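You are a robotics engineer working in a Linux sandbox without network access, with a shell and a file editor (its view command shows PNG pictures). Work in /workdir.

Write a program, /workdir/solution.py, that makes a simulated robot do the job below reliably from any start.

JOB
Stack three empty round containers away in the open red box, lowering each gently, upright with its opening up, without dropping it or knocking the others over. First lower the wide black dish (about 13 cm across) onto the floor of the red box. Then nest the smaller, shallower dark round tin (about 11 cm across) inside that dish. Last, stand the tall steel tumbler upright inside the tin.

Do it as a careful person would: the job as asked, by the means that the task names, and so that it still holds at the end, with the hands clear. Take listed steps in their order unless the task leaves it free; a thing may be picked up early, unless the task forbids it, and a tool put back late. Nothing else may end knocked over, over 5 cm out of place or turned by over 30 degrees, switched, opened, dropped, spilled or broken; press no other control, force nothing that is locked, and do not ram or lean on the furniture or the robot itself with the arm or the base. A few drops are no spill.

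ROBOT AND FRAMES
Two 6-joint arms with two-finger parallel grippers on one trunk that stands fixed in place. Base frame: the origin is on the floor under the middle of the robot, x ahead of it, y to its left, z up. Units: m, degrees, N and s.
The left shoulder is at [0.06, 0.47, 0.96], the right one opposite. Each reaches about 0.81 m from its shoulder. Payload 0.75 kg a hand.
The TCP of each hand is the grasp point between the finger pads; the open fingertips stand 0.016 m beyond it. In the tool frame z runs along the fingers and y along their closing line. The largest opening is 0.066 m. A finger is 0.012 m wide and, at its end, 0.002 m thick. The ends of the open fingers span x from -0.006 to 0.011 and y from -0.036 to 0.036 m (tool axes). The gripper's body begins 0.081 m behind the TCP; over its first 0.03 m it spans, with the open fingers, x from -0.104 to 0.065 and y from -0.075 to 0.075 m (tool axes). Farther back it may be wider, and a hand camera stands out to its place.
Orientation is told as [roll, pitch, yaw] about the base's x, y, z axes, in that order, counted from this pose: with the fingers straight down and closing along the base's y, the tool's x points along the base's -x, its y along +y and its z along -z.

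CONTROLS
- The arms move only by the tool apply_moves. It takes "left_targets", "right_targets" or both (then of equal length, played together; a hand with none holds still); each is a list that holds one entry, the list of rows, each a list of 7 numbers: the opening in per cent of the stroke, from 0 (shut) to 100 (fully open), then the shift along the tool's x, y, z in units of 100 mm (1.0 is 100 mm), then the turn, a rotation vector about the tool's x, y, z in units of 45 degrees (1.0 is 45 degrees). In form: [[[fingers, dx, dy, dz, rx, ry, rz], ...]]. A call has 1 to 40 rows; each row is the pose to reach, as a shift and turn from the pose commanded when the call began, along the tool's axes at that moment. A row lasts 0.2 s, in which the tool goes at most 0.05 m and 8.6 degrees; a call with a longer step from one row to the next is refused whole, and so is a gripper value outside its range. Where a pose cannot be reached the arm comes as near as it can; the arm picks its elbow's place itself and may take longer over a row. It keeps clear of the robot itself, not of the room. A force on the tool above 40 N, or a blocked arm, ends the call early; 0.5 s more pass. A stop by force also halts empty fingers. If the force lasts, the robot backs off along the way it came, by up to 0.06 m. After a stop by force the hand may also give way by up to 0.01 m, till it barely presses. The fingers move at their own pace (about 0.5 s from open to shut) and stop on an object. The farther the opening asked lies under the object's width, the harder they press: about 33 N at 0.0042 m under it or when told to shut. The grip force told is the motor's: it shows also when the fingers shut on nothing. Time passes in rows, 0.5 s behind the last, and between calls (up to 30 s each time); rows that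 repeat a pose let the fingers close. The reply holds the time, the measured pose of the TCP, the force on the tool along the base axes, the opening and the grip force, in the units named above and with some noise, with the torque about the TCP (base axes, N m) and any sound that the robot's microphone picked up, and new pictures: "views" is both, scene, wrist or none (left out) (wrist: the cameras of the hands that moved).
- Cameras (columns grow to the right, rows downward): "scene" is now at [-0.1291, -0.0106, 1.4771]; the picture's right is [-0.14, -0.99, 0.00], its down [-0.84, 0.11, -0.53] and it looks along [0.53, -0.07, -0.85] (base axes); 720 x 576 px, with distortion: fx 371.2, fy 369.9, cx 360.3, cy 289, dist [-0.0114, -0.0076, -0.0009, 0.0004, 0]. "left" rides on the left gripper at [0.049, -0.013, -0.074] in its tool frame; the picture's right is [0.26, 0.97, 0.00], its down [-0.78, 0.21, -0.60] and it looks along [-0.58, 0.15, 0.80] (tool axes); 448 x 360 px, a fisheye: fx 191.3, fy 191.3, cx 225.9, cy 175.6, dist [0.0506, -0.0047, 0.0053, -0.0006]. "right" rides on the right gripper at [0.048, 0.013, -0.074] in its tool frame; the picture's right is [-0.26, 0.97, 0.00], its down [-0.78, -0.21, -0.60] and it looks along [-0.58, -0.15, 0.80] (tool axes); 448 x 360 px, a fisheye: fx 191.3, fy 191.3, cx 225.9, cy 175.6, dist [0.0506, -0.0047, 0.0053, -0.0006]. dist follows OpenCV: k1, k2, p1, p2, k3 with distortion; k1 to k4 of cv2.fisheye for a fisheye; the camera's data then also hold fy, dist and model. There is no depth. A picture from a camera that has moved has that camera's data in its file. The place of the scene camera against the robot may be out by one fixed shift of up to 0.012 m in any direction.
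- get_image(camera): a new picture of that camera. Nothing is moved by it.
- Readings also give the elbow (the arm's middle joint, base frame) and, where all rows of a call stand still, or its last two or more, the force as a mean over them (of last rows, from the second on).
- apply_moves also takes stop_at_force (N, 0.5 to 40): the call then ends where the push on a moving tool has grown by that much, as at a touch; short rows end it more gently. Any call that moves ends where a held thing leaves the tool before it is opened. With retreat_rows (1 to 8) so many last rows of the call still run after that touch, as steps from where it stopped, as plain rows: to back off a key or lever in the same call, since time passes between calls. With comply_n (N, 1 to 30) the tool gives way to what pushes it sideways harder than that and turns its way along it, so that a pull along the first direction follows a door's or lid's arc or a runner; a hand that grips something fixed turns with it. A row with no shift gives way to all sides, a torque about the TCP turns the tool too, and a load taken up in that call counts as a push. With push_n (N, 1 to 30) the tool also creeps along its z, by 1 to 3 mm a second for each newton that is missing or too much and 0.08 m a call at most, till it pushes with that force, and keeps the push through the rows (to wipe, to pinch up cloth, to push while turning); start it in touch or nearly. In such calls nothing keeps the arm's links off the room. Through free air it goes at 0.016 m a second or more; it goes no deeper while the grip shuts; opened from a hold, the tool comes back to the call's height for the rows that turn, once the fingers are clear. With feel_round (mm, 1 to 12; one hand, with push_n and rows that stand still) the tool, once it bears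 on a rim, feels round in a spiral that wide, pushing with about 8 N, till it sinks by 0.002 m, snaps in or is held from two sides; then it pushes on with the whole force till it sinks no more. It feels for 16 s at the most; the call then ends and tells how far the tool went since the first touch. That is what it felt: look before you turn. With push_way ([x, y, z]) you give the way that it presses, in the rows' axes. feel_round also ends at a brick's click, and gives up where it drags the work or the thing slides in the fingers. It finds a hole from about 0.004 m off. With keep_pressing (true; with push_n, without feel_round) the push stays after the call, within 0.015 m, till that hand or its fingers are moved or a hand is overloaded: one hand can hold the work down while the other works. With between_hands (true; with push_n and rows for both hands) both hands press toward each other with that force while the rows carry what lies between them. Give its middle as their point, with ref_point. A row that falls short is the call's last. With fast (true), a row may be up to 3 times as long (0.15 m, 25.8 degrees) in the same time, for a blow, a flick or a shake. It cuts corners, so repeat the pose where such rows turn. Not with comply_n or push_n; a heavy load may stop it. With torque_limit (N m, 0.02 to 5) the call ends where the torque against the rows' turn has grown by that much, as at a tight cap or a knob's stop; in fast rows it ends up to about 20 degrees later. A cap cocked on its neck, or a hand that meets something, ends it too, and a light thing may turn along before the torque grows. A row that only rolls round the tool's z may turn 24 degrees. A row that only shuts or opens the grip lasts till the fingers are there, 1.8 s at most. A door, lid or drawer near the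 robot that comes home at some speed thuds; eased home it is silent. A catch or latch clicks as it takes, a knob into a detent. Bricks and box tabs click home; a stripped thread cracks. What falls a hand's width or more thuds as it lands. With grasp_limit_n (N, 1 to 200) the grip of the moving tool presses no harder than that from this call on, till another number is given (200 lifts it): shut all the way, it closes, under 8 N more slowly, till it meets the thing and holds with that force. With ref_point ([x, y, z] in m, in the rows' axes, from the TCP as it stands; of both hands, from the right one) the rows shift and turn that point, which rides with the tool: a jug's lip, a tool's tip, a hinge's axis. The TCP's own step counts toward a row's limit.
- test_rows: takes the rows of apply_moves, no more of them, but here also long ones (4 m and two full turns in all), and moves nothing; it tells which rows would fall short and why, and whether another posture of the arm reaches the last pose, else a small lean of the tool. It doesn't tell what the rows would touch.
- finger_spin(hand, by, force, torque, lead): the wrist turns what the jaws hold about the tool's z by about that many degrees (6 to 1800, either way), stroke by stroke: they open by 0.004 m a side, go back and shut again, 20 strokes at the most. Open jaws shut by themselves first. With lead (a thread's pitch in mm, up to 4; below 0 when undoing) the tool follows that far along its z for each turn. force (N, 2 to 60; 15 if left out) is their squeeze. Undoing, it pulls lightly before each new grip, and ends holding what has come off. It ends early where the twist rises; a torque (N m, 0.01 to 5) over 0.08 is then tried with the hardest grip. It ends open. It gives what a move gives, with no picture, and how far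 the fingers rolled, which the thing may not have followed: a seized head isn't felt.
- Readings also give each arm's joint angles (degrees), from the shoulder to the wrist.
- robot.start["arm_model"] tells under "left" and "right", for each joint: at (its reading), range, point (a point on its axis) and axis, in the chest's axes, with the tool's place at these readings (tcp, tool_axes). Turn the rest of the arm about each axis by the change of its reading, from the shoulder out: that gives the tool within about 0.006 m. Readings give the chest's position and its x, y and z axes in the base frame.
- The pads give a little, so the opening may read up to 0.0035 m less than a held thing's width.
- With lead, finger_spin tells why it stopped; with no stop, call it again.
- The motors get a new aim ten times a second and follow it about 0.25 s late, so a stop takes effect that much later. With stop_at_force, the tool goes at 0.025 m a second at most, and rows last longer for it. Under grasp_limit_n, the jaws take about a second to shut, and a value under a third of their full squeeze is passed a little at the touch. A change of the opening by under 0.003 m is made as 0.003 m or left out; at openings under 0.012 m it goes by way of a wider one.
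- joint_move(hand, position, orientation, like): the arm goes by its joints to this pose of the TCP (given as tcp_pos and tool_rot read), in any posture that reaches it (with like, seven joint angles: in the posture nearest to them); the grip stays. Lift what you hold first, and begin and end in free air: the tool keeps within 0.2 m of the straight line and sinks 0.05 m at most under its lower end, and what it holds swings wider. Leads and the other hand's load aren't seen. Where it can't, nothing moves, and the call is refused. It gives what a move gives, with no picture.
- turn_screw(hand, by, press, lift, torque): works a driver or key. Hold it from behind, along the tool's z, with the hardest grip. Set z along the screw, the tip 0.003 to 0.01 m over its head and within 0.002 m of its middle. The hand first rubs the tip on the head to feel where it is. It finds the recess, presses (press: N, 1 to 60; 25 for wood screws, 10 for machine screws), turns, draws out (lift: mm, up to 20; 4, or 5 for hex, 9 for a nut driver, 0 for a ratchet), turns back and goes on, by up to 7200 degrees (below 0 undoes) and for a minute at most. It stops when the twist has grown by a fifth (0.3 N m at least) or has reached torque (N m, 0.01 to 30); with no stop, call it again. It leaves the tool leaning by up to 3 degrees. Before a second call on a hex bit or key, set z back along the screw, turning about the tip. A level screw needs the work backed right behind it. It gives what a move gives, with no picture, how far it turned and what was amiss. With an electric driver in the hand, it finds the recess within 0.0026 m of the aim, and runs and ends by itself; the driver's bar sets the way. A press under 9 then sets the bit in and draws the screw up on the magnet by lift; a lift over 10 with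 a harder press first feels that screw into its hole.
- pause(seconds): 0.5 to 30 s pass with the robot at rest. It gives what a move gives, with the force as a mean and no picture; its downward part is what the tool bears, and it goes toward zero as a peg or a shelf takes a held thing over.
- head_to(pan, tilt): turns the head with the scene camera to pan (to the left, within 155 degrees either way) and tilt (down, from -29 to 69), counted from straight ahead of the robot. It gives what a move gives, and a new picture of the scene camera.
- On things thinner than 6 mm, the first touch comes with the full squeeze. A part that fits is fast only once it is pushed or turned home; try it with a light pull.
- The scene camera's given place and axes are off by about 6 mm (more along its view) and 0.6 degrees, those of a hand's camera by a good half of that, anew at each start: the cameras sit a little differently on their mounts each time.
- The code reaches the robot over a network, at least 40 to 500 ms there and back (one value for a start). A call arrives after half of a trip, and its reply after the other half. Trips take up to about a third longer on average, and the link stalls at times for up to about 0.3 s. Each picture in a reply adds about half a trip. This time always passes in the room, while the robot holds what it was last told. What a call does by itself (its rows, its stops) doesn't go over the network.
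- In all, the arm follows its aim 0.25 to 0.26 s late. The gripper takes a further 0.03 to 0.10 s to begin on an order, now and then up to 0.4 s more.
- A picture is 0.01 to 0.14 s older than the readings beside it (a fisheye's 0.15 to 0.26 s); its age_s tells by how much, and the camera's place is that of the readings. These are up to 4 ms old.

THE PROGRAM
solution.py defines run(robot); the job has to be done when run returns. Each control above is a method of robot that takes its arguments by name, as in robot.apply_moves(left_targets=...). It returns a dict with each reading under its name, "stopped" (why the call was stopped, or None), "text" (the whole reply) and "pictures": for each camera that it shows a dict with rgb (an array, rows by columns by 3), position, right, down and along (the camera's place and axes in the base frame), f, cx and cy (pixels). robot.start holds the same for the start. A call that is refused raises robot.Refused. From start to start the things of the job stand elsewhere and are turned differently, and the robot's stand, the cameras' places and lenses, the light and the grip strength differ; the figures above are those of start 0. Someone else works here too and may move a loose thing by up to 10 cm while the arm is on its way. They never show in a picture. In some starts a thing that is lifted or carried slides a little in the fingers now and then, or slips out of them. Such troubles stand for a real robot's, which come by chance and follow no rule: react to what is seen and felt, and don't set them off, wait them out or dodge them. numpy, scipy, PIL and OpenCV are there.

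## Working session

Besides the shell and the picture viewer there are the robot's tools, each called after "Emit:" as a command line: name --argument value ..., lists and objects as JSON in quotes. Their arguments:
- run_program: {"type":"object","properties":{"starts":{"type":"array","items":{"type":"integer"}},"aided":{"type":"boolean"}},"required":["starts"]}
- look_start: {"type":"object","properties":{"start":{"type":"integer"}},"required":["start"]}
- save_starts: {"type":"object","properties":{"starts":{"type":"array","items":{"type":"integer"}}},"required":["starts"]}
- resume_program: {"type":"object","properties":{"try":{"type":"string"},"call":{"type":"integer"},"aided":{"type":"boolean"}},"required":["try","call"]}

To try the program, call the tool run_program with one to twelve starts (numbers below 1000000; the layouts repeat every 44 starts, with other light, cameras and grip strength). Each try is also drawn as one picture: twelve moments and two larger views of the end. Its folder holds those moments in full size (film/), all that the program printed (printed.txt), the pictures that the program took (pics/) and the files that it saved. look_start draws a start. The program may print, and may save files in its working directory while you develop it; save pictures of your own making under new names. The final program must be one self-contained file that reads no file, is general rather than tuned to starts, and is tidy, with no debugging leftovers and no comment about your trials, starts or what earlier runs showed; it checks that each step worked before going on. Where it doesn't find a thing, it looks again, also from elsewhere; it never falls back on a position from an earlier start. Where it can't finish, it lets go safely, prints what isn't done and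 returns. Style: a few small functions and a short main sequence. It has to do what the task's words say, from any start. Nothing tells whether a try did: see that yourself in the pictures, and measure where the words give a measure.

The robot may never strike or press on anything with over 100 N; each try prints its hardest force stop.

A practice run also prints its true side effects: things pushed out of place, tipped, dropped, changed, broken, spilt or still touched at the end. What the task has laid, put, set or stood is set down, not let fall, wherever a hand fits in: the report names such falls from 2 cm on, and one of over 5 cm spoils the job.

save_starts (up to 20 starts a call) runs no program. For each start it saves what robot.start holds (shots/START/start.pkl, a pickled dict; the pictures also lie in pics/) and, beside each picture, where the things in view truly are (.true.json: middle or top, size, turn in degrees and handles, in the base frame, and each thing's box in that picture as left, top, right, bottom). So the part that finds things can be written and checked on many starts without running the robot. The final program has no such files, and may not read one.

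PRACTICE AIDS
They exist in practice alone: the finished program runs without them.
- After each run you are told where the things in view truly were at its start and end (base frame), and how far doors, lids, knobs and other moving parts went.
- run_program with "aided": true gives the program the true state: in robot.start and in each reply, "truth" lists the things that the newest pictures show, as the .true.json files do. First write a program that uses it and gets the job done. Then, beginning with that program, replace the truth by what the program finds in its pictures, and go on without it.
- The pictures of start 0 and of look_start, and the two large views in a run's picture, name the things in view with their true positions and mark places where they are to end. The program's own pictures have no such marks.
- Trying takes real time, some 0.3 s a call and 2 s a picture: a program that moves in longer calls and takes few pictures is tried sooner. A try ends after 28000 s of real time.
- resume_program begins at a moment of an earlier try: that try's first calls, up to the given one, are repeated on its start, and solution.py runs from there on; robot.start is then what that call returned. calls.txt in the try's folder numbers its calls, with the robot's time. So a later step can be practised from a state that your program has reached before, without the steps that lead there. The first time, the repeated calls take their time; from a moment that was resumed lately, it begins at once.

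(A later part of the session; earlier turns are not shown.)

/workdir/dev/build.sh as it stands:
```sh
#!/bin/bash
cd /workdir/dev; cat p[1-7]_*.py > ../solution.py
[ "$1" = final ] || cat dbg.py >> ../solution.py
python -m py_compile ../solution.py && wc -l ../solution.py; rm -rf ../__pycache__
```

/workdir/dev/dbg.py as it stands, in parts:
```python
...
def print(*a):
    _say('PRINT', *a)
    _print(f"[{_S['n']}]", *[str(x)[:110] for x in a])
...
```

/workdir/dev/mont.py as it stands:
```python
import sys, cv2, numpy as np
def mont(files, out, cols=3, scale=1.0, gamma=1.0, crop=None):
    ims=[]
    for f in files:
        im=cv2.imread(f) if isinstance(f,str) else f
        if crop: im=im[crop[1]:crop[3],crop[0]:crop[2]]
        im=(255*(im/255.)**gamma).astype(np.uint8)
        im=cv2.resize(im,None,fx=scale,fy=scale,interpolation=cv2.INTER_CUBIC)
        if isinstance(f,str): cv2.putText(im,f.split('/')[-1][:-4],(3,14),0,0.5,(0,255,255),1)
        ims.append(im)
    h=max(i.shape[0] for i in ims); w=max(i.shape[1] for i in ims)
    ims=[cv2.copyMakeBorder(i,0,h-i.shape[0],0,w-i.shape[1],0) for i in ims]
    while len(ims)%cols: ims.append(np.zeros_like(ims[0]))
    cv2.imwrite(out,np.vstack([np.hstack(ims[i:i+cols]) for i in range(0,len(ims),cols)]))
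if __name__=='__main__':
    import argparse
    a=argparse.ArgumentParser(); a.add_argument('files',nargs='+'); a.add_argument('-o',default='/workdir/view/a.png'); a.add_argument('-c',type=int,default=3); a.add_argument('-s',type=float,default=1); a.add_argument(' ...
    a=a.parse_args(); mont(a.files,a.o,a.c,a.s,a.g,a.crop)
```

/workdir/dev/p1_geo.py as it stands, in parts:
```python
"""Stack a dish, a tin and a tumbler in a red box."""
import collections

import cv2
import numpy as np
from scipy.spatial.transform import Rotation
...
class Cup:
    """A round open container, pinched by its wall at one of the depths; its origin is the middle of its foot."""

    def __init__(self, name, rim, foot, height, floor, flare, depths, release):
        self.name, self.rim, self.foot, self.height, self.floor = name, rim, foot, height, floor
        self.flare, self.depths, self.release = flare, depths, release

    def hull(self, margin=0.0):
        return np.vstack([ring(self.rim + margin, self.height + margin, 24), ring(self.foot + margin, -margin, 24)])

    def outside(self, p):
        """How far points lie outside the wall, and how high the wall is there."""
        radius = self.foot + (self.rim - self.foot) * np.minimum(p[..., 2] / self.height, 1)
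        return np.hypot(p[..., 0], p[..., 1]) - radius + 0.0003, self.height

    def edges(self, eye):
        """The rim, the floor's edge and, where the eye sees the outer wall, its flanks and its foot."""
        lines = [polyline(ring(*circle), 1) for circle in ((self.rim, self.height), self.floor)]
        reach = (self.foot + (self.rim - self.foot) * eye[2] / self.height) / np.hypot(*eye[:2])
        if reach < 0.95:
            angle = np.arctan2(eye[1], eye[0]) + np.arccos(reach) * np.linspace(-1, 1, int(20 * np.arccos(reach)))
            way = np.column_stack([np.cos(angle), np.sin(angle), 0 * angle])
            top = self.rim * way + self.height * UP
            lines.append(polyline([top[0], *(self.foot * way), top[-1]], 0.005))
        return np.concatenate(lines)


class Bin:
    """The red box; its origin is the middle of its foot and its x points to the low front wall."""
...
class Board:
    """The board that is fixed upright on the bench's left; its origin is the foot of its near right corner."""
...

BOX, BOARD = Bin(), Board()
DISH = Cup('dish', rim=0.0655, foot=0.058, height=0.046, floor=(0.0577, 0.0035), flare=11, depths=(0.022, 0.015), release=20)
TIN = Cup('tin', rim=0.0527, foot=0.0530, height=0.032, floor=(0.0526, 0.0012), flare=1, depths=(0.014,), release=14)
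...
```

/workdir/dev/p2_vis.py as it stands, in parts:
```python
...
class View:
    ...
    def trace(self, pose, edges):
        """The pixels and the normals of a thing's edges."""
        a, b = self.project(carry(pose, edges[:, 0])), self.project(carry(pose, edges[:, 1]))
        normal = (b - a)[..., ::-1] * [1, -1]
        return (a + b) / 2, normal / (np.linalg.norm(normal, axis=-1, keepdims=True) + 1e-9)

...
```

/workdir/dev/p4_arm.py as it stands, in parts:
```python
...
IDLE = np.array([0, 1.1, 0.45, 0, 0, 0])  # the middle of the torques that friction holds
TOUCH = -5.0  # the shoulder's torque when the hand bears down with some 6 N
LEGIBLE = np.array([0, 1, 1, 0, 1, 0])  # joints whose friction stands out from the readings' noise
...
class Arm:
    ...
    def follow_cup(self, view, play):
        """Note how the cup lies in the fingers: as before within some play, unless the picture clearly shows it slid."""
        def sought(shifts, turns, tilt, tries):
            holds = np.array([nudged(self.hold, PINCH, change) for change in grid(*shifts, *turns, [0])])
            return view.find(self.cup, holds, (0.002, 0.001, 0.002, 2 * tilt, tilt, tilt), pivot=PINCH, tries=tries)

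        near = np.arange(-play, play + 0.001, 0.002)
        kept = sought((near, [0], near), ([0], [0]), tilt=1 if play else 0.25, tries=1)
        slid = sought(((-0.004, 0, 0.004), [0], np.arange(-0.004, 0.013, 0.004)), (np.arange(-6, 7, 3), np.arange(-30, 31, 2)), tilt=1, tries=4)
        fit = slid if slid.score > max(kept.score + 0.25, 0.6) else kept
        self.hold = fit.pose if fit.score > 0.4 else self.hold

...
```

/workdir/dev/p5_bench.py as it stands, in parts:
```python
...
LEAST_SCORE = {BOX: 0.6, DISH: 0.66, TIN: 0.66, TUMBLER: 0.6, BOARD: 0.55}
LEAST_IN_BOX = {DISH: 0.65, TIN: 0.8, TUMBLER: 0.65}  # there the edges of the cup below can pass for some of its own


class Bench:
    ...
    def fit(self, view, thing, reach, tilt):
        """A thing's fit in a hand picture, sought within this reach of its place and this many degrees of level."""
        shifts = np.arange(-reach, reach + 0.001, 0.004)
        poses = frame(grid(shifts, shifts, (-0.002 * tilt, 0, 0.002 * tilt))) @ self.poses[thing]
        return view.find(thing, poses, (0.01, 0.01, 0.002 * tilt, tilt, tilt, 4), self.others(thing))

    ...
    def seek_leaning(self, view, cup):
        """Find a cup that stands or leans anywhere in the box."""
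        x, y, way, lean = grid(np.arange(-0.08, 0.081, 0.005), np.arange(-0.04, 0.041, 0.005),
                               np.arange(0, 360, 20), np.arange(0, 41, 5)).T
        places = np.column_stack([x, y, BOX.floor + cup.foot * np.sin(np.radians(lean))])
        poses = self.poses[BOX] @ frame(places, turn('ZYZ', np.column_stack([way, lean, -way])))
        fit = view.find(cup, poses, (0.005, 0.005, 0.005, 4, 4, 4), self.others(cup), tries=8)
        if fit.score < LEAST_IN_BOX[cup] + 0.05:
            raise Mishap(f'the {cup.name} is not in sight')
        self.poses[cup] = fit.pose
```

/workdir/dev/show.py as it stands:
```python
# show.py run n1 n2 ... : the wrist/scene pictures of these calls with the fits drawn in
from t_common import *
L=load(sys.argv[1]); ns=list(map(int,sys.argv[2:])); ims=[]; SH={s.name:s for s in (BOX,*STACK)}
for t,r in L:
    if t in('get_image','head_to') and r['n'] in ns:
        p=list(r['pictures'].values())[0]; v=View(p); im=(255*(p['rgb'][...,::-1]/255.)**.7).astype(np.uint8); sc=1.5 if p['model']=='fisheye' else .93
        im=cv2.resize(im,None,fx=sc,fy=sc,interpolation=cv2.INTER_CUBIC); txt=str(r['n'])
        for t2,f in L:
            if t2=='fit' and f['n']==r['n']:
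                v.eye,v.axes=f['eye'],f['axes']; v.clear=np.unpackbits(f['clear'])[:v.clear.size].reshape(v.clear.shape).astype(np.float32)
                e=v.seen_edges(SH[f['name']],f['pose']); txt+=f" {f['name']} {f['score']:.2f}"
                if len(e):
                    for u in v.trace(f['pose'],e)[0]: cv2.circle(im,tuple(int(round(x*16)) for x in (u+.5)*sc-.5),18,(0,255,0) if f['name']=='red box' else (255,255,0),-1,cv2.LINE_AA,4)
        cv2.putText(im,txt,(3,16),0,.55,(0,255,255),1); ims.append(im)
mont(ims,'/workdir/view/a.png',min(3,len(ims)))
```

Emit:
run_program --starts '[17,3,20,8,26,13]' --aided true

```text
start 17: the program ran to its end; ended at 340 s after 151 calls; force stops 0; side effects: none; picture: runs/020_start17/film.png
truly, at the start (base frame, m): black parts dish middle [0.387, -0.308, 0.773], turned -28.0 degrees; scrap box middle [0.416, -0.014, 0.812], turned 77.0 degrees; round tin middle [0.406, 0.235, 0.766], turned 164.0 degrees; steel tumbler middle [0.533, 0.259, 0.807], turned 179.0 degrees
truly, at the end (base frame, m): black parts dish middle [0.401, -0.015, 0.777], turned -141.0 degrees; scrap box middle [0.416, -0.014, 0.813], turned 77.0 degrees; round tin middle [0.4, -0.016, 0.774], turned 134.0 degrees; steel tumbler middle [0.398, -0.015, 0.819], turned 172.0 degrees
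truly, parts that move: cooler motor shaft turns from 0 (shut) to 360 (open) degrees: -0 at the start, -0 to -0 on the way, -0 at the end; tester dial turns from 0 (shut) to 110 (open) degrees: 0 at the start, 0 to 0 on the way, 0 at the end
[141] harness lets the tumbler slip
[143] Starting afresh: the tumbler slipped out of the left hand.
[151] The dish, the tin and the tumbler are stacked in the box.

start 3: the program ran to its end; ended at 871 s after 341 calls; force stops 1, the hardest at 40 N; side effects: tumbler tipped; tumbler was dropped, not set down; picture: runs/020_start3/film.png
truly, at the start (base frame, m): black parts dish middle [0.46, -0.235, 0.773], turned 81.0 degrees; scrap box middle [0.43, -0.01, 0.812], turned 90.0 degrees; round tin middle [0.431, 0.148, 0.766], turned 179.0 degrees; steel tumbler middle [0.419, 0.35, 0.807], turned 146.0 degrees
truly, at the end (base frame, m): black parts dish middle [0.471, -0.005, 0.777], turned 107.0 degrees; scrap box middle [0.433, -0.008, 0.812], turned 91.0 degrees; round tin middle [0.473, -0.004, 0.774], turned -107.0 degrees
truly, parts that move: cooler motor shaft turns from 0 (shut) to 360 (open) degrees: -0 at the start, -0 to -0 on the way, -0 at the end; tester dial turns from 0 (shut) to 110 (open) degrees: 0 at the start, 0 to 0 on the way, 0 at the end
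108 stopped in row 2 (left hand): the force on the tool passed its limit a
[128] harness lets the tumbler slip
[130] Starting afresh: the tumbler slipped out of the left hand.
[161] Starting afresh: the fingers did not get the wall of the tumbler.
[187] Starting afresh: the tumbler seems to have moved.
[197] Starting afresh: the tumbler is not in sight.
[224] Starting afresh: the fingers did not get the wall of the tumbler.
[250] Starting afresh: the tumbler seems to have moved.
[267] Starting afresh: the left hand does not see the tumbler.
[289] Starting afresh: the fingers met something over the tumbler.
[312] Starting afresh: the fingers met something over the tumbler.
[337] Starting afresh: the fingers met something over the tumbler.
[341] Not stacked: tumbler.

start 20: the program ran to its end; ended at 380 s after 159 calls; force stops 0; side effects: socket tin was dropped, not set down; picture: runs/020_start20/film.png
truly, at the start (base frame, m): black parts dish middle [0.363, -0.247, 0.773], turned -94.0 degrees; scrap box middle [0.42, -0.001, 0.812], turned 119.0 degrees; round tin middle [0.421, 0.244, 0.766], turned -126.0 degrees; steel tumbler middle [0.479, 0.461, 0.807], turned 104.0 degrees
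truly, at the end (base frame, m): black parts dish middle [0.447, 0.018, 0.777], turned -119.0 degrees; scrap box middle [0.42, 0.001, 0.813], turned 119.0 degrees; round tin middle [0.448, 0.017, 0.774], turned -33.0 degrees; steel tumbler middle [0.446, 0.011, 0.819], turned 104.0 degrees
truly, parts that move: cooler motor shaft turns from 0 (shut) to 360 (open) degrees: -0 at the start, -0 to -0 on the way, -0 at the end; tester dial turns from 0 (shut) to 110 (open) degrees: 0 at the start, 0 to 0 on the way, 0 at the end
[89] harness lets the tin slip
[91] Starting afresh: the tin slipped out of the left hand.
[159] The dish, the tin and the tumbler are stacked in the box.

start 8: the program ran to its end; ended at 396 s after 170 calls; force stops 0; side effects: socket tin was dropped, not set down; picture: runs/020_start8/film.png
truly, at the start (base frame, m): black parts dish middle [0.526, -0.293, 0.773], turned 176.0 degrees; scrap box middle [0.405, 0.029, 0.812], turned -104.0 degrees; round tin middle [0.386, 0.229, 0.766], turned -50.0 degrees; steel tumbler middle [0.498, 0.381, 0.807], turned 32.0 degrees
truly, at the end (base frame, m): black parts dish middle [0.399, 0.032, 0.777], turned -115.0 degrees; scrap box middle [0.405, 0.029, 0.813], turned -104.0 degrees; round tin middle [0.4, 0.033, 0.774], turned -67.0 degrees; steel tumbler middle [0.402, 0.023, 0.819], turned 14.0 degrees
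truly, parts that move: cooler motor shaft turns from 0 (shut) to 360 (open) degrees: -0 at the start, -0 to -0 on the way, -0 at the end; tester dial turns from 0 (shut) to 110 (open) degrees: 0 at the start, 0 to 0 on the way, 0 at the end
[87] harness lets the tin slip
[89] Starting afresh: the tin slipped out of the left hand.
[101] Starting afresh: the tumbler seems to have moved.
[170] The dish, the tin and the tumbler are stacked in the box.

start 26: the program ran to its end; ended at 784 s after 295 calls; force stops 0; side effects: tumbler tipped; tumbler was dropped, not set down; picture: runs/020_start26/film.png
truly, at the start (base frame, m): black parts dish middle [0.506, -0.239, 0.773], turned -112.0 degrees; scrap box middle [0.454, -0.004, 0.812], turned -97.0 degrees; round tin middle [0.469, 0.164, 0.766], turned -92.0 degrees; steel tumbler middle [0.5, 0.366, 0.807], turned 159.0 degrees
truly, at the end (base frame, m): black parts dish middle [0.451, 0.01, 0.777], turned -99.0 degrees; scrap box middle [0.457, 0.008, 0.812], turned -95.0 degrees; round tin middle [0.45, 0.011, 0.774], turned -26.0 degrees; steel tumbler middle [0.469, 0.015, 0.812], turned 141.0 degrees
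truly, parts that move: cooler motor shaft turns from 0 (shut) to 360 (open) degrees: -0 at the start, -0 to -0 on the way, -0 at the end; tester dial turns from 0 (shut) to 110 (open) degrees: 0 at the start, 0 to 0 on the way, 0 at the end
[134] harness lets the tumbler slip
[136] Starting afresh: the tumbler slipped out of the left hand.
[158] Starting afresh: the right hand does not see the tumbler.
[167] Starting afresh: the tumbler is not in sight.
[179] Starting afresh: the tumbler is not in sight.
[208] Starting afresh: the fingers did not get the wall of the tumbler.
[220] Starting afresh: the right hand does not see the red box.
[231] Starting afresh: the right hand does not see the red box.
[242] Starting afresh: the tumbler is not in sight.
[267] Starting afresh: the fingers met something over the tumbler.
[290] Starting afresh: the fingers met something over the tumbler.
[295] Not stacked: tumbler.

start 13: the program ran to its end; ended at 366 s after 168 calls; force stops 0; side effects: tumbler was dropped, not set down; picture: runs/020_start13/film.png
truly, at the start (base frame, m): black parts dish middle [0.415, -0.231, 0.773], turned -134.0 degrees; scrap box middle [0.397, 0.003, 0.812], turned 82.0 degrees; round tin middle [0.362, 0.225, 0.766], turned 114.0 degrees; steel tumbler middle [0.55, 0.248, 0.807], turned -52.0 degrees
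truly, at the end (base frame, m): black parts dish middle [0.374, 0.005, 0.777], turned -47.0 degrees; scrap box middle [0.396, 0.001, 0.813], turned 82.0 degrees; round tin middle [0.373, 0.005, 0.774], turned -22.0 degrees; steel tumbler middle [0.365, 0.009, 0.819], turned -46.0 degrees
truly, parts that move: cooler motor shaft turns from 0 (shut) to 360 (open) degrees: -0 at the start, -0 to -0 on the way, -0 at the end; tester dial turns from 0 (shut) to 110 (open) degrees: 0 at the start, 0 to 0 on the way, 0 at the end
[30] Starting afresh: the dish seems to have moved.
[158] harness lets the tumbler slip
[160] Starting afresh: the tumbler slipped out of the left hand.
[168] The dish, the tin and the tumbler are stacked in the box.
```

```bash
cd /workdir/dev; for s in 3 26 17 13 8; do echo == $s; grep -E "CHECK" ../runs/020_start$s/trace.txt | tail -n +3 | awk '{printf "%s %s %s n%s ", $1,$4,$5,$6; for(i=7;i<=NF;i++) if($i=="tilt") printf "t%.0f", $(i+1); printf " true_t%s | ", $NF}'; echo; done; python - <<'EOF'
import re
for s in (26,):
    ns=[l.split(']')[0][1:] for l in open(f'/workdir/runs/020_start{s}/trace.txt') if 'CHECK tumbler' in l]
    print(ns)
EOF
python show.py 020_start26 $(grep "CHECK tumbler" ../runs/020_start26/trace.txt | sed 's/^\[\([0-9]*\)\].*/\1/' | uniq | sed -n '1p;2p;4p')
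```

```text
== 3
[138] False 0.32 n113 t0 true_t84 | [143] False 0.56 n127 t1 true_t84 | [143] False 0.72 n175 t28 true_t84 | [167] False 0.31 n114 t0 true_t84 | [172] False 0.58 n127 t1 true_t84 | [172] False 0.72 n175 t26 true_t84 | [192] False 0.33 n114 t0 true_t84 | [197] False 0.53 n120 t0 true_t84 | [204] False 0.30 n129 t0 true_t84 | [209] False 0.53 n126 t1 true_t84 | [209] False 0.71 n176 t17 true_t84 | [230] False 0.34 n114 t0 true_t84 | [235] False 0.54 n128 t0 true_t84 | [235] False 0.73 n175 t19 true_t84 | [255] False 0.34 n115 t0 true_t84 | [260] False 0.57 n128 t0 true_t84 | [260] False 0.75 n179 t21 true_t84 | [271] False 0.31 n114 t0 true_t84 | [276] False 0.58 n128 t1 true_t84 | [276] False 0.72 n180 t26 true_t84 | [294] False 0.34 n112 t0 true_t84 | [299] False 0.56 n128 t0 true_t84 | [299] False 0.73 n172 t21 true_t84 | [317] False 0.34 n113 t0 true_t84 | [322] False 0.59 n128 t0 true_t84 | [322] False 0.70 n180 t12 true_t84 | 
== 26
[144] False 0.46 n135 t1 true_t59 | [149] False 0.40 n125 t1 true_t59 | [149] False 0.72 n139 t8 true_t59 | [162] False 0.45 n135 t1 true_t59 | [167] False 0.29 n180 t1 true_t59 | [174] False 0.46 n135 t1 true_t59 | [179] False 0.44 n126 t1 true_t59 | [185] False 0.45 n135 t1 true_t59 | [190] False 0.40 n126 t1 true_t59 | [190] False 0.71 n134 t8 true_t59 | [215] False 0.48 n135 t1 true_t59 | [226] False 0.48 n135 t1 true_t59 | [237] False 0.45 n135 t1 true_t59 | [242] False 0.39 n50 t0 true_t59 | [248] False 0.46 n135 t1 true_t59 | [253] False 0.44 n120 t1 true_t59 | [253] False 0.72 n132 t10 true_t59 | [272] False 0.45 n135 t1 true_t59 | [277] False 0.42 n125 t1 true_t59 | [277] False 0.74 n129 t6 true_t59 | 
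== 17
[151] True 0.79 n135 t0 true_t0 | 
== 13
[168] True 0.82 n115 t1 true_t0 | 
== 8
[165] False 0.65 n151 t1 true_t0 | [170] True 0.82 n135 t0 true_t0 | 
['144', '149', '149', '162', '167', '174', '179', '185', '190', '190', '215', '226', '237', '242', '248', '253', '253', '272', '277', '277']
```

View /workdir/view/a.png

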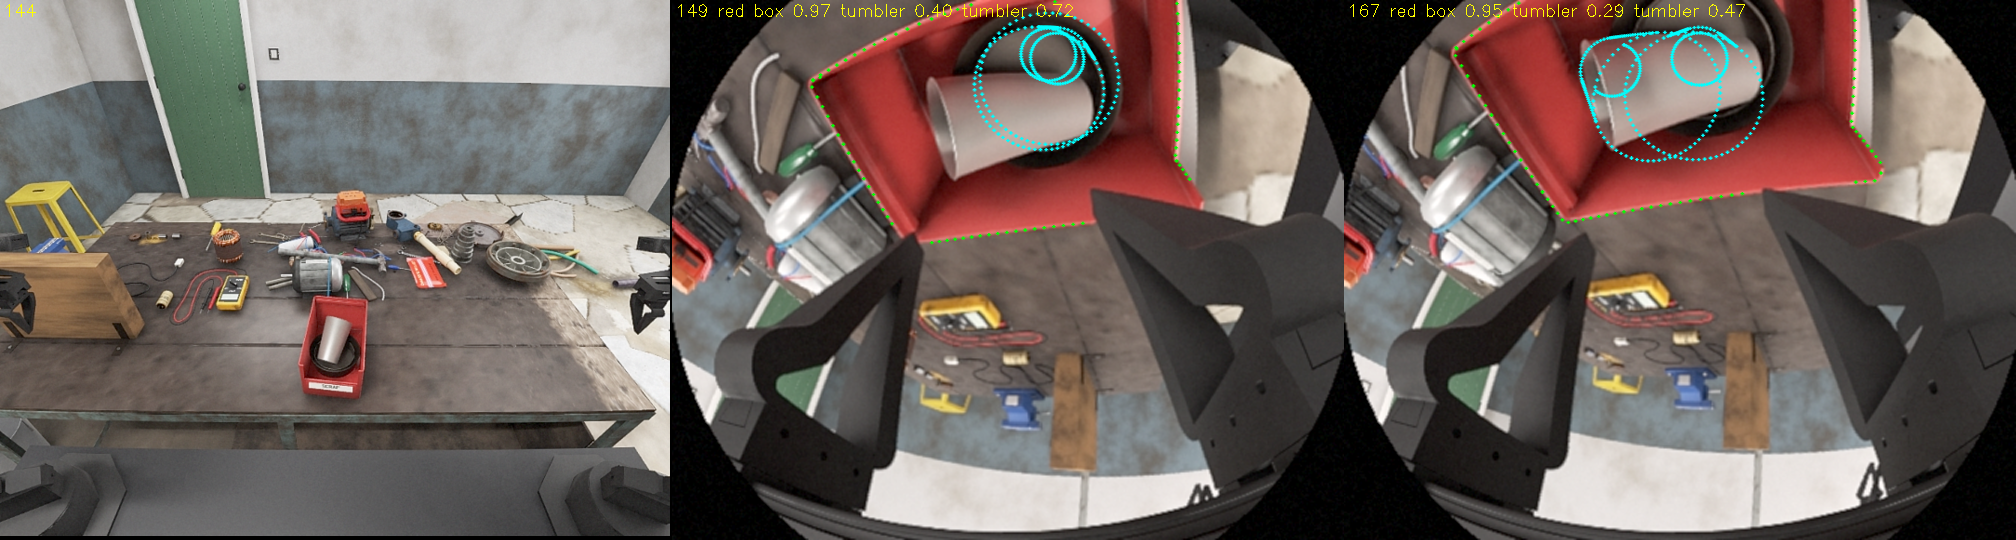

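```bash
cd /workdir/dev; export OMP_NUM_THREADS=1; python - <<'EOF'
import re
def edit(f,*pairs):
    s=open(f).read()
    for a,b in pairs:
        assert a in s,(f,a); s=s.replace(a,b)
    open(f,'w').write(s)
edit('p1_geo.py',('"""Stack a dish, a tin and a tumbler in a red box."""','''"""Stack a dish, a tin and a tumbler in a red box.

Things are found by fitting their outlines to the edges in a picture. Each cup is wider than the gripper, so it is
pinched by its wall, and it is set down on the table and taken anew where one grip does not get it into the box.
"""'''),
("BOX, BOARD = Bin(), Board()\nDISH = Cup('dish', rim=0.0655, foot=0.058, height=0.046, floor=(0.0577, 0.0035), flare=11, depths=(0.022, 0.015), release=20)",
 "BOX, BOARD = Bin(), Board()\nDISH = Cup('dish', rim=0.0655, foot=0.058, height=0.046, floor=(0.0577, 0.0035), flare=11, depths=(0.022, 0.015), release=20)"),
('''    """A round open container, pinched by its wall at one of the depths; its origin is the middle of its foot."""
''','''    """A round open container; its origin is the middle of its foot.

    rim and foot are radii, floor is the radius and height of the inner floor, flare the wall's slope in degrees.
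    The wall is pinched at one of the depths, and release is the opening (per cent) that lets go of it.
    """
'''))
edit('p5_bench.py',("        if fit.score < LEAST_IN_BOX[cup] + 0.05:","        if fit.score < LEAST_LEANING:"),
("pass for some of its own\n","pass for some of its own\nLEAST_LEANING = 0.82\n"))
edit('p4_arm.py',("""        slid = sought(((-0.004, 0, 0.004), [0], np.arange(-0.004, 0.013, 0.004)), (np.arange(-6, 7, 3), np.arange(-30, 31, 2)), tilt=1, tries=4)
""","""        slid = sought(((-0.004, 0, 0.004), [0], np.arange(-0.004, 0.013, 0.004)),
                      (np.arange(-6, 7, 3), np.arange(-30, 31, 2)), tilt=1, tries=4)
"""),("TOUCH = -5.0  # the shoulder's torque when","TOUCH = -5.0  # the shoulder's torque (N m) when"))
EOF
./build.sh final; python mock.py 2>&1 | tail -2; python -m pyflakes ../solution.py 2>&1 | head; awk 'length>130{c++} END{print c" lines over 130"}' ../solution.py; grep -n -i -E "truth|open\(|pickle|practice|debug|trial" ../solution.py; python -c "
print([44*k+l for k,l in zip([31,77,150,333,612,1201,2400,4100,7000,9900,15000,21000],[38,40,42,43,0,1,2,4,5,6,7,9])])"; mkdir -p bak021; cp p[1-7]_*.py bak021/
```

```text
1092 ../solution.py
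Not stacked: dish, tin, tumbler.
350
python3.13: No module named pyflakes
1 lines over 130
[1402, 3428, 6642, 14695, 26928, 52845, 105602, 180404, 308005, 435606, 660007, 924009]
```

Emit:
run_program --starts '[1402,3428,6642,14695,26928,52845,105602,180404,308005,435606,660007,924009]' --aided false

```text
start 1402: the program ran to its end; ended at 510 s after 266 calls; force stops 0; side effects: none; picture: runs/021_start1402/film.png
truly, at the start (base frame, m): black parts dish middle [0.492, -0.405, 0.773], turned -84.0 degrees; scrap box middle [0.479, -0.16, 0.812], turned 135.0 degrees; round tin middle [0.477, 0.117, 0.766], turned -123.0 degrees; steel tumbler middle [0.378, 0.344, 0.807], turned 171.0 degrees
truly, at the end (base frame, m): black parts dish middle [0.462, -0.172, 0.777], turned 169.0 degrees; scrap box middle [0.478, -0.16, 0.813], turned 135.0 degrees; round tin middle [0.462, -0.173, 0.774], turned 105.0 degrees; steel tumbler middle [0.463, -0.175, 0.819], turned -124.0 degrees
truly, parts that move: cooler motor shaft turns from 0 (shut) to 360 (open) degrees: -0 at the start, -0 to -0 on the way, -0 at the end; tester dial turns from 0 (shut) to 110 (open) degrees: 0 at the start, 0 to 0 on the way, 0 at the end; test switch turns from -25 (shut) to 25 (open) degrees: -25 at the start, -25 to -25 on the way, -25 at the end
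Starting afresh: the tin seems to have moved.
The dish, the tin and the tumbler are stacked in the box.

start 3428: the program ran to its end; ended at 476 s after 261 calls; force stops 0; side effects: none; picture: runs/021_start3428/film.png
truly, at the start (base frame, m): black parts dish middle [0.416, -0.376, 0.773], turned -10.0 degrees; scrap box middle [0.481, -0.157, 0.812], turned -81.0 degrees; round tin middle [0.413, 0.206, 0.766], turned 98.0 degrees; steel tumbler middle [0.566, 0.16, 0.807], turned 163.0 degrees
truly, at the end (base frame, m): black parts dish middle [0.489, -0.156, 0.777], turned 126.0 degrees; scrap box middle [0.482, -0.158, 0.813], turned -81.0 degrees; round tin middle [0.491, -0.156, 0.774], turned 82.0 degrees; steel tumbler middle [0.491, -0.157, 0.819], turned 125.0 degrees
truly, parts that move: cooler motor shaft turns from 0 (shut) to 360 (open) degrees: -0 at the start, -0 to -0 on the way, -0 at the end; tester dial turns from 0 (shut) to 110 (open) degrees: 0 at the start, 0 to 0 on the way, 0 at the end
The dish, the tin and the tumbler are stacked in the box.

start 6642: the program ran to its end; ended at 449 s after 262 calls; force stops 0; side effects: none; picture: runs/021_start6642/film.png
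truly, at the start (base frame, m): black parts dish middle [0.49, -0.465, 0.773], turned 132.0 degrees; scrap box middle [0.456, -0.201, 0.812], turned 122.0 degrees; round tin middle [0.479, 0.078, 0.766], turned 6.0 degrees; steel tumbler middle [0.434, 0.258, 0.807], turned -92.0 degrees
truly, at the end (base frame, m): black parts dish middle [0.448, -0.203, 0.777], turned 71.0 degrees; scrap box middle [0.455, -0.2, 0.813], turned 122.0 degrees; round tin middle [0.446, -0.203, 0.774], turned -169.0 degrees; steel tumbler middle [0.445, -0.201, 0.819], turned -90.0 degrees
truly, parts that move: tester dial turns from 0 (shut) to 110 (open) degrees: 0 at the start, 0 to 0 on the way, 0 at the end; cooler motor shaft turns from 0 (shut) to 360 (open) degrees: -0 at the start, -0 to -0 on the way, -0 at the end
Starting afresh: the tumbler seems to have moved.
The dish, the tin and the tumbler are stacked in the box.

start 14695: the program ran to its end; ended at 308 s after 161 calls; force stops 0; side effects: none; picture: runs/021_start14695/film.png
truly, at the start (base frame, m): black parts dish middle [0.426, -0.31, 0.773], turned 17.0 degrees; scrap box middle [0.375, 0.04, 0.812], turned 8.0 degrees; round tin middle [0.369, 0.274, 0.766], turned 83.0 degrees; steel tumbler middle [0.523, 0.378, 0.807], turned -12.0 degrees
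truly, at the end (base frame, m): black parts dish middle [0.371, 0.057, 0.777], turned -168.0 degrees; scrap box middle [0.373, 0.04, 0.813], turned 7.0 degrees; round tin middle [0.371, 0.058, 0.774], turned -132.0 degrees; steel tumbler middle [0.368, 0.06, 0.819], turned -74.0 degrees
truly, parts that move: cooler motor shaft turns from 0 (shut) to 360 (open) degrees: -0 at the start, -0 to -0 on the way, -0 at the end; tester dial turns from 0 (shut) to 110 (open) degrees: 0 at the start, 0 to 0 on the way, 0 at the end
The dish, the tin and the tumbler are stacked in the box.

start 26928: the program ran to its end; ended at 404 s after 223 calls; force stops 0; side effects: none; picture: runs/021_start26928/film.png
truly, at the start (base frame, m): black parts dish middle [0.447, -0.464, 0.773], turned 55.0 degrees; scrap box middle [0.46, -0.154, 0.812], turned 93.0 degrees; round tin middle [0.423, 0.045, 0.766], turned 24.0 degrees; steel tumbler middle [0.49, 0.258, 0.807], turned -177.0 degrees
truly, at the end (base frame, m): black parts dish middle [0.44, -0.156, 0.777], turned -31.0 degrees; scrap box middle [0.46, -0.154, 0.813], turned 93.0 degrees; round tin middle [0.439, -0.156, 0.774], turned 139.0 degrees; steel tumbler middle [0.439, -0.161, 0.819], turned 172.0 degrees
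truly, parts that move: tester dial turns from 0 (shut) to 110 (open) degrees: 0 at the start, 0 to 0 on the way, 0 at the end; cooler motor shaft turns from 0 (shut) to 360 (open) degrees: -0 at the start, -0 to -0 on the way, -0 at the end
Starting afresh: the tumbler seems to have moved.
The dish, the tin and the tumbler are stacked in the box.

start 52845: the program ran to its end; ended at 394 s after 216 calls; force stops 0; side effects: none; picture: runs/021_start52845/film.png
truly, at the start (base frame, m): black parts dish middle [0.419, -0.46, 0.773], turned 75.0 degrees; scrap box middle [0.398, -0.195, 0.812], turned 139.0 degrees; round tin middle [0.465, 0.038, 0.766], turned -101.0 degrees; steel tumbler middle [0.422, 0.152, 0.807], turned 178.0 degrees
truly, at the end (base frame, m): black parts dish middle [0.403, -0.184, 0.777], turned 63.0 degrees; scrap box middle [0.397, -0.195, 0.813], turned 139.0 degrees; round tin middle [0.402, -0.185, 0.774], turned 75.0 degrees; steel tumbler middle [0.4, -0.184, 0.819], turned 89.0 degrees
truly, parts that move: cooler motor shaft turns from 0 (shut) to 360 (open) degrees: -0 at the start, -0 to -0 on the way, -0 at the end; tester dial turns from 0 (shut) to 110 (open) degrees: 0 at the start, 0 to 0 on the way, 0 at the end
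Starting afresh: the right hand does not see the dish.
The dish, the tin and the tumbler are stacked in the box.

start 105602: the program ran to its end; ended at 489 s after 266 calls; force stops 0; side effects: none; picture: runs/021_start105602/film.png
truly, at the start (base frame, m): black parts dish middle [0.571, -0.357, 0.773], turned -123.0 degrees; scrap box middle [0.471, -0.097, 0.812], turned -81.0 degrees; round tin middle [0.423, 0.153, 0.766], turned 161.0 degrees; steel tumbler middle [0.55, 0.314, 0.807], turned -134.0 degrees
truly, at the end (base frame, m): black parts dish middle [0.479, -0.092, 0.777], turned -171.0 degrees; scrap box middle [0.471, -0.095, 0.813], turned -81.0 degrees; round tin middle [0.48, -0.093, 0.774], turned 138.0 degrees; steel tumbler middle [0.479, -0.091, 0.819], turned -150.0 degrees
truly, parts that move: cooler motor shaft turns from 0 (shut) to 360 (open) degrees: -0 at the start, -0 to -0 on the way, -0 at the end; tester dial turns from 0 (shut) to 110 (open) degrees: 0 at the start, 0 to 0 on the way, 0 at the end
Starting afresh: the right hand does not see the dish.
The dish, the tin and the tumbler are stacked in the box.

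start 180404: the program ran to its end; ended at 369 s after 172 calls; force stops 0; side effects: none; picture: runs/021_start180404/film.png
truly, at the start (base frame, m): black parts dish middle [0.371, -0.184, 0.773], turned -140.0 degrees; scrap box middle [0.425, 0.071, 0.812], turned -85.0 degrees; round tin middle [0.421, 0.283, 0.766], turned -95.0 degrees; steel tumbler middle [0.382, 0.408, 0.807], turned 157.0 degrees
truly, at the end (base frame, m): black parts dish middle [0.425, 0.074, 0.777], turned -132.0 degrees; scrap box middle [0.425, 0.072, 0.813], turned -85.0 degrees; round tin middle [0.426, 0.074, 0.774], turned 132.0 degrees; steel tumbler middle [0.421, 0.069, 0.819], turned 175.0 degrees
truly, parts that move: cooler motor shaft turns from 0 (shut) to 360 (open) degrees: -0 at the start, -0 to -0 on the way, -0 at the end; tester dial turns from 0 (shut) to 110 (open) degrees: 0 at the start, 0 to 0 on the way, 0 at the end
Starting afresh: the tin seems to have moved.
The dish, the tin and the tumbler are stacked in the box.

start 308005: the program ran to its end; ended at 447 s after 202 calls; force stops 0; side effects: none; picture: runs/021_start308005/film.png
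truly, at the start (base frame, m): black parts dish middle [0.443, -0.304, 0.773], turned -79.0 degrees; scrap box middle [0.422, -0.122, 0.812], turned 88.0 degrees; round tin middle [0.519, 0.046, 0.766], turned 8.0 degrees; steel tumbler middle [0.383, 0.183, 0.807], turned 91.0 degrees
truly, at the end (base frame, m): black parts dish middle [0.417, -0.128, 0.777], turned 39.0 degrees; scrap box middle [0.422, -0.126, 0.813], turned 88.0 degrees; round tin middle [0.416, -0.128, 0.774], turned 177.0 degrees; steel tumbler middle [0.411, -0.131, 0.819], turned 28.0 degrees
truly, parts that move: cooler motor shaft turns from 0 (shut) to 360 (open) degrees: -0 at the start, -0 to -0 on the way, -0 at the end; tester dial turns from 0 (shut) to 110 (open) degrees: 0 at the start, 0 to 0 on the way, 0 at the end
The dish, the tin and the tumbler are stacked in the box.

start 435606: the program ran to its end; ended at 353 s after 200 calls; force stops 0; side effects: none; picture: runs/021_start435606/film.png
truly, at the start (base frame, m): black parts dish middle [0.514, -0.373, 0.773], turned -123.0 degrees; scrap box middle [0.479, -0.107, 0.812], turned 86.0 degrees; round tin middle [0.367, 0.086, 0.766], turned -7.0 degrees; steel tumbler middle [0.365, 0.228, 0.807], turned -152.0 degrees
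truly, at the end (base frame, m): black parts dish middle [0.446, -0.104, 0.777], turned 135.0 degrees; scrap box middle [0.479, -0.107, 0.813], turned 86.0 degrees; round tin middle [0.445, -0.104, 0.774], turned 121.0 degrees; steel tumbler middle [0.446, -0.107, 0.819], turned -90.0 degrees
truly, parts that move: cooler motor shaft turns from 0 (shut) to 360 (open) degrees: -0 at the start, -0 to -0 on the way, -0 at the end; tester dial turns from 0 (shut) to 110 (open) degrees: 0 at the start, 0 to 0 on the way, 0 at the end
The dish, the tin and the tumbler are stacked in the box.

start 660007: the program ran to its end; ended at 365 s after 206 calls; force stops 0; side effects: none; picture: runs/021_start660007/film.png
truly, at the start (base frame, m): black parts dish middle [0.365, -0.474, 0.773], turned 69.0 degrees; scrap box middle [0.401, -0.231, 0.812], turned 66.0 degrees; round tin middle [0.352, 0.025, 0.766], turned -65.0 degrees; steel tumbler middle [0.42, 0.186, 0.807], turned 30.0 degrees
truly, at the end (base frame, m): black parts dish middle [0.404, -0.23, 0.777], turned -88.0 degrees; scrap box middle [0.401, -0.231, 0.813], turned 66.0 degrees; round tin middle [0.403, -0.229, 0.774], turned 89.0 degrees; steel tumbler middle [0.411, -0.226, 0.819], turned -172.0 degrees
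truly, parts that move: tester dial turns from 0 (shut) to 110 (open) degrees: 0 at the start, 0 to 0 on the way, 0 at the end; cooler motor shaft turns from 0 (shut) to 360 (open) degrees: -0 at the start, -0 to -0 on the way, -0 at the end
The dish, the tin and the tumbler are stacked in the box.

start 924009: the program ran to its end; ended at 428 s after 220 calls; force stops 0; side effects: none; picture: runs/021_start924009/film.png
truly, at the start (base frame, m): black parts dish middle [0.427, -0.336, 0.773], turned -120.0 degrees; scrap box middle [0.445, -0.096, 0.812], turned -16.0 degrees; round tin middle [0.365, 0.128, 0.766], turned 11.0 degrees; steel tumbler middle [0.441, 0.38, 0.807], turned 4.0 degrees
truly, at the end (base frame, m): black parts dish middle [0.449, -0.095, 0.777], turned -60.0 degrees; scrap box middle [0.446, -0.096, 0.813], turned -16.0 degrees; round tin middle [0.449, -0.094, 0.774], turned 109.0 degrees; steel tumbler middle [0.44, -0.099, 0.819], turned -81.0 degrees
truly, parts that move: cooler motor shaft turns from 0 (shut) to 360 (open) degrees: -0 at the start, -0 to -0 on the way, -0 at the end; tester dial turns from 0 (shut) to 110 (open) degrees: 0 at the start, 0 to 0 on the way, 0 at the end
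Starting afresh: the dish seems to have moved.
The dish, the tin and the tumbler are stacked in the box.
```

```bash
cd /workdir/dev; ls ../runs/021_start1402/pics | tail -4; cat > t42.py <<'EOF'
import glob,cv2,numpy as np,sys
from mont import mont
ims=[]
for d in sorted(glob.glob(f'/workdir/runs/{sys.argv[1]}_*')):
    im=cv2.imread(sorted(glob.glob(d+'/film/*.png'))[-1]); f=im.astype(float)+10
    m=(f[...,2]>1.7*f[...,:2].max(2)).astype(np.uint8); m[:int(.42*len(m))]=0
    m=cv2.dilate(m,np.ones((9,9))); n,l,st,c=cv2.connectedComponentsWithStats(m); x,y,w,h,_=st[1+st[1:,4].argmax()]
    a=cv2.resize(cv2.getRectSubPix(im,(140,140),(float(x+w/2),float(y+h/2))),(280,280),interpolation=cv2.INTER_CUBIC)
    p=[q for q in sorted(glob.glob(d+'/pics/*.png')) if 'scene' not in q][-1]
    b=cv2.resize(cv2.imread(p),(348,280)); a=np.hstack([a,b]); a=(255*(a/255.)**.75).astype(np.uint8)
    cv2.putText(a,d.split('start')[-1],(3,16),0,.55,(0,255,255),1); ims.append(a)
mont(ims,'/workdir/view/a.png',3)
EOF
python t42.py 021
```

```text
295_right.json
295_right.png
298_right.json
298_right.png
```

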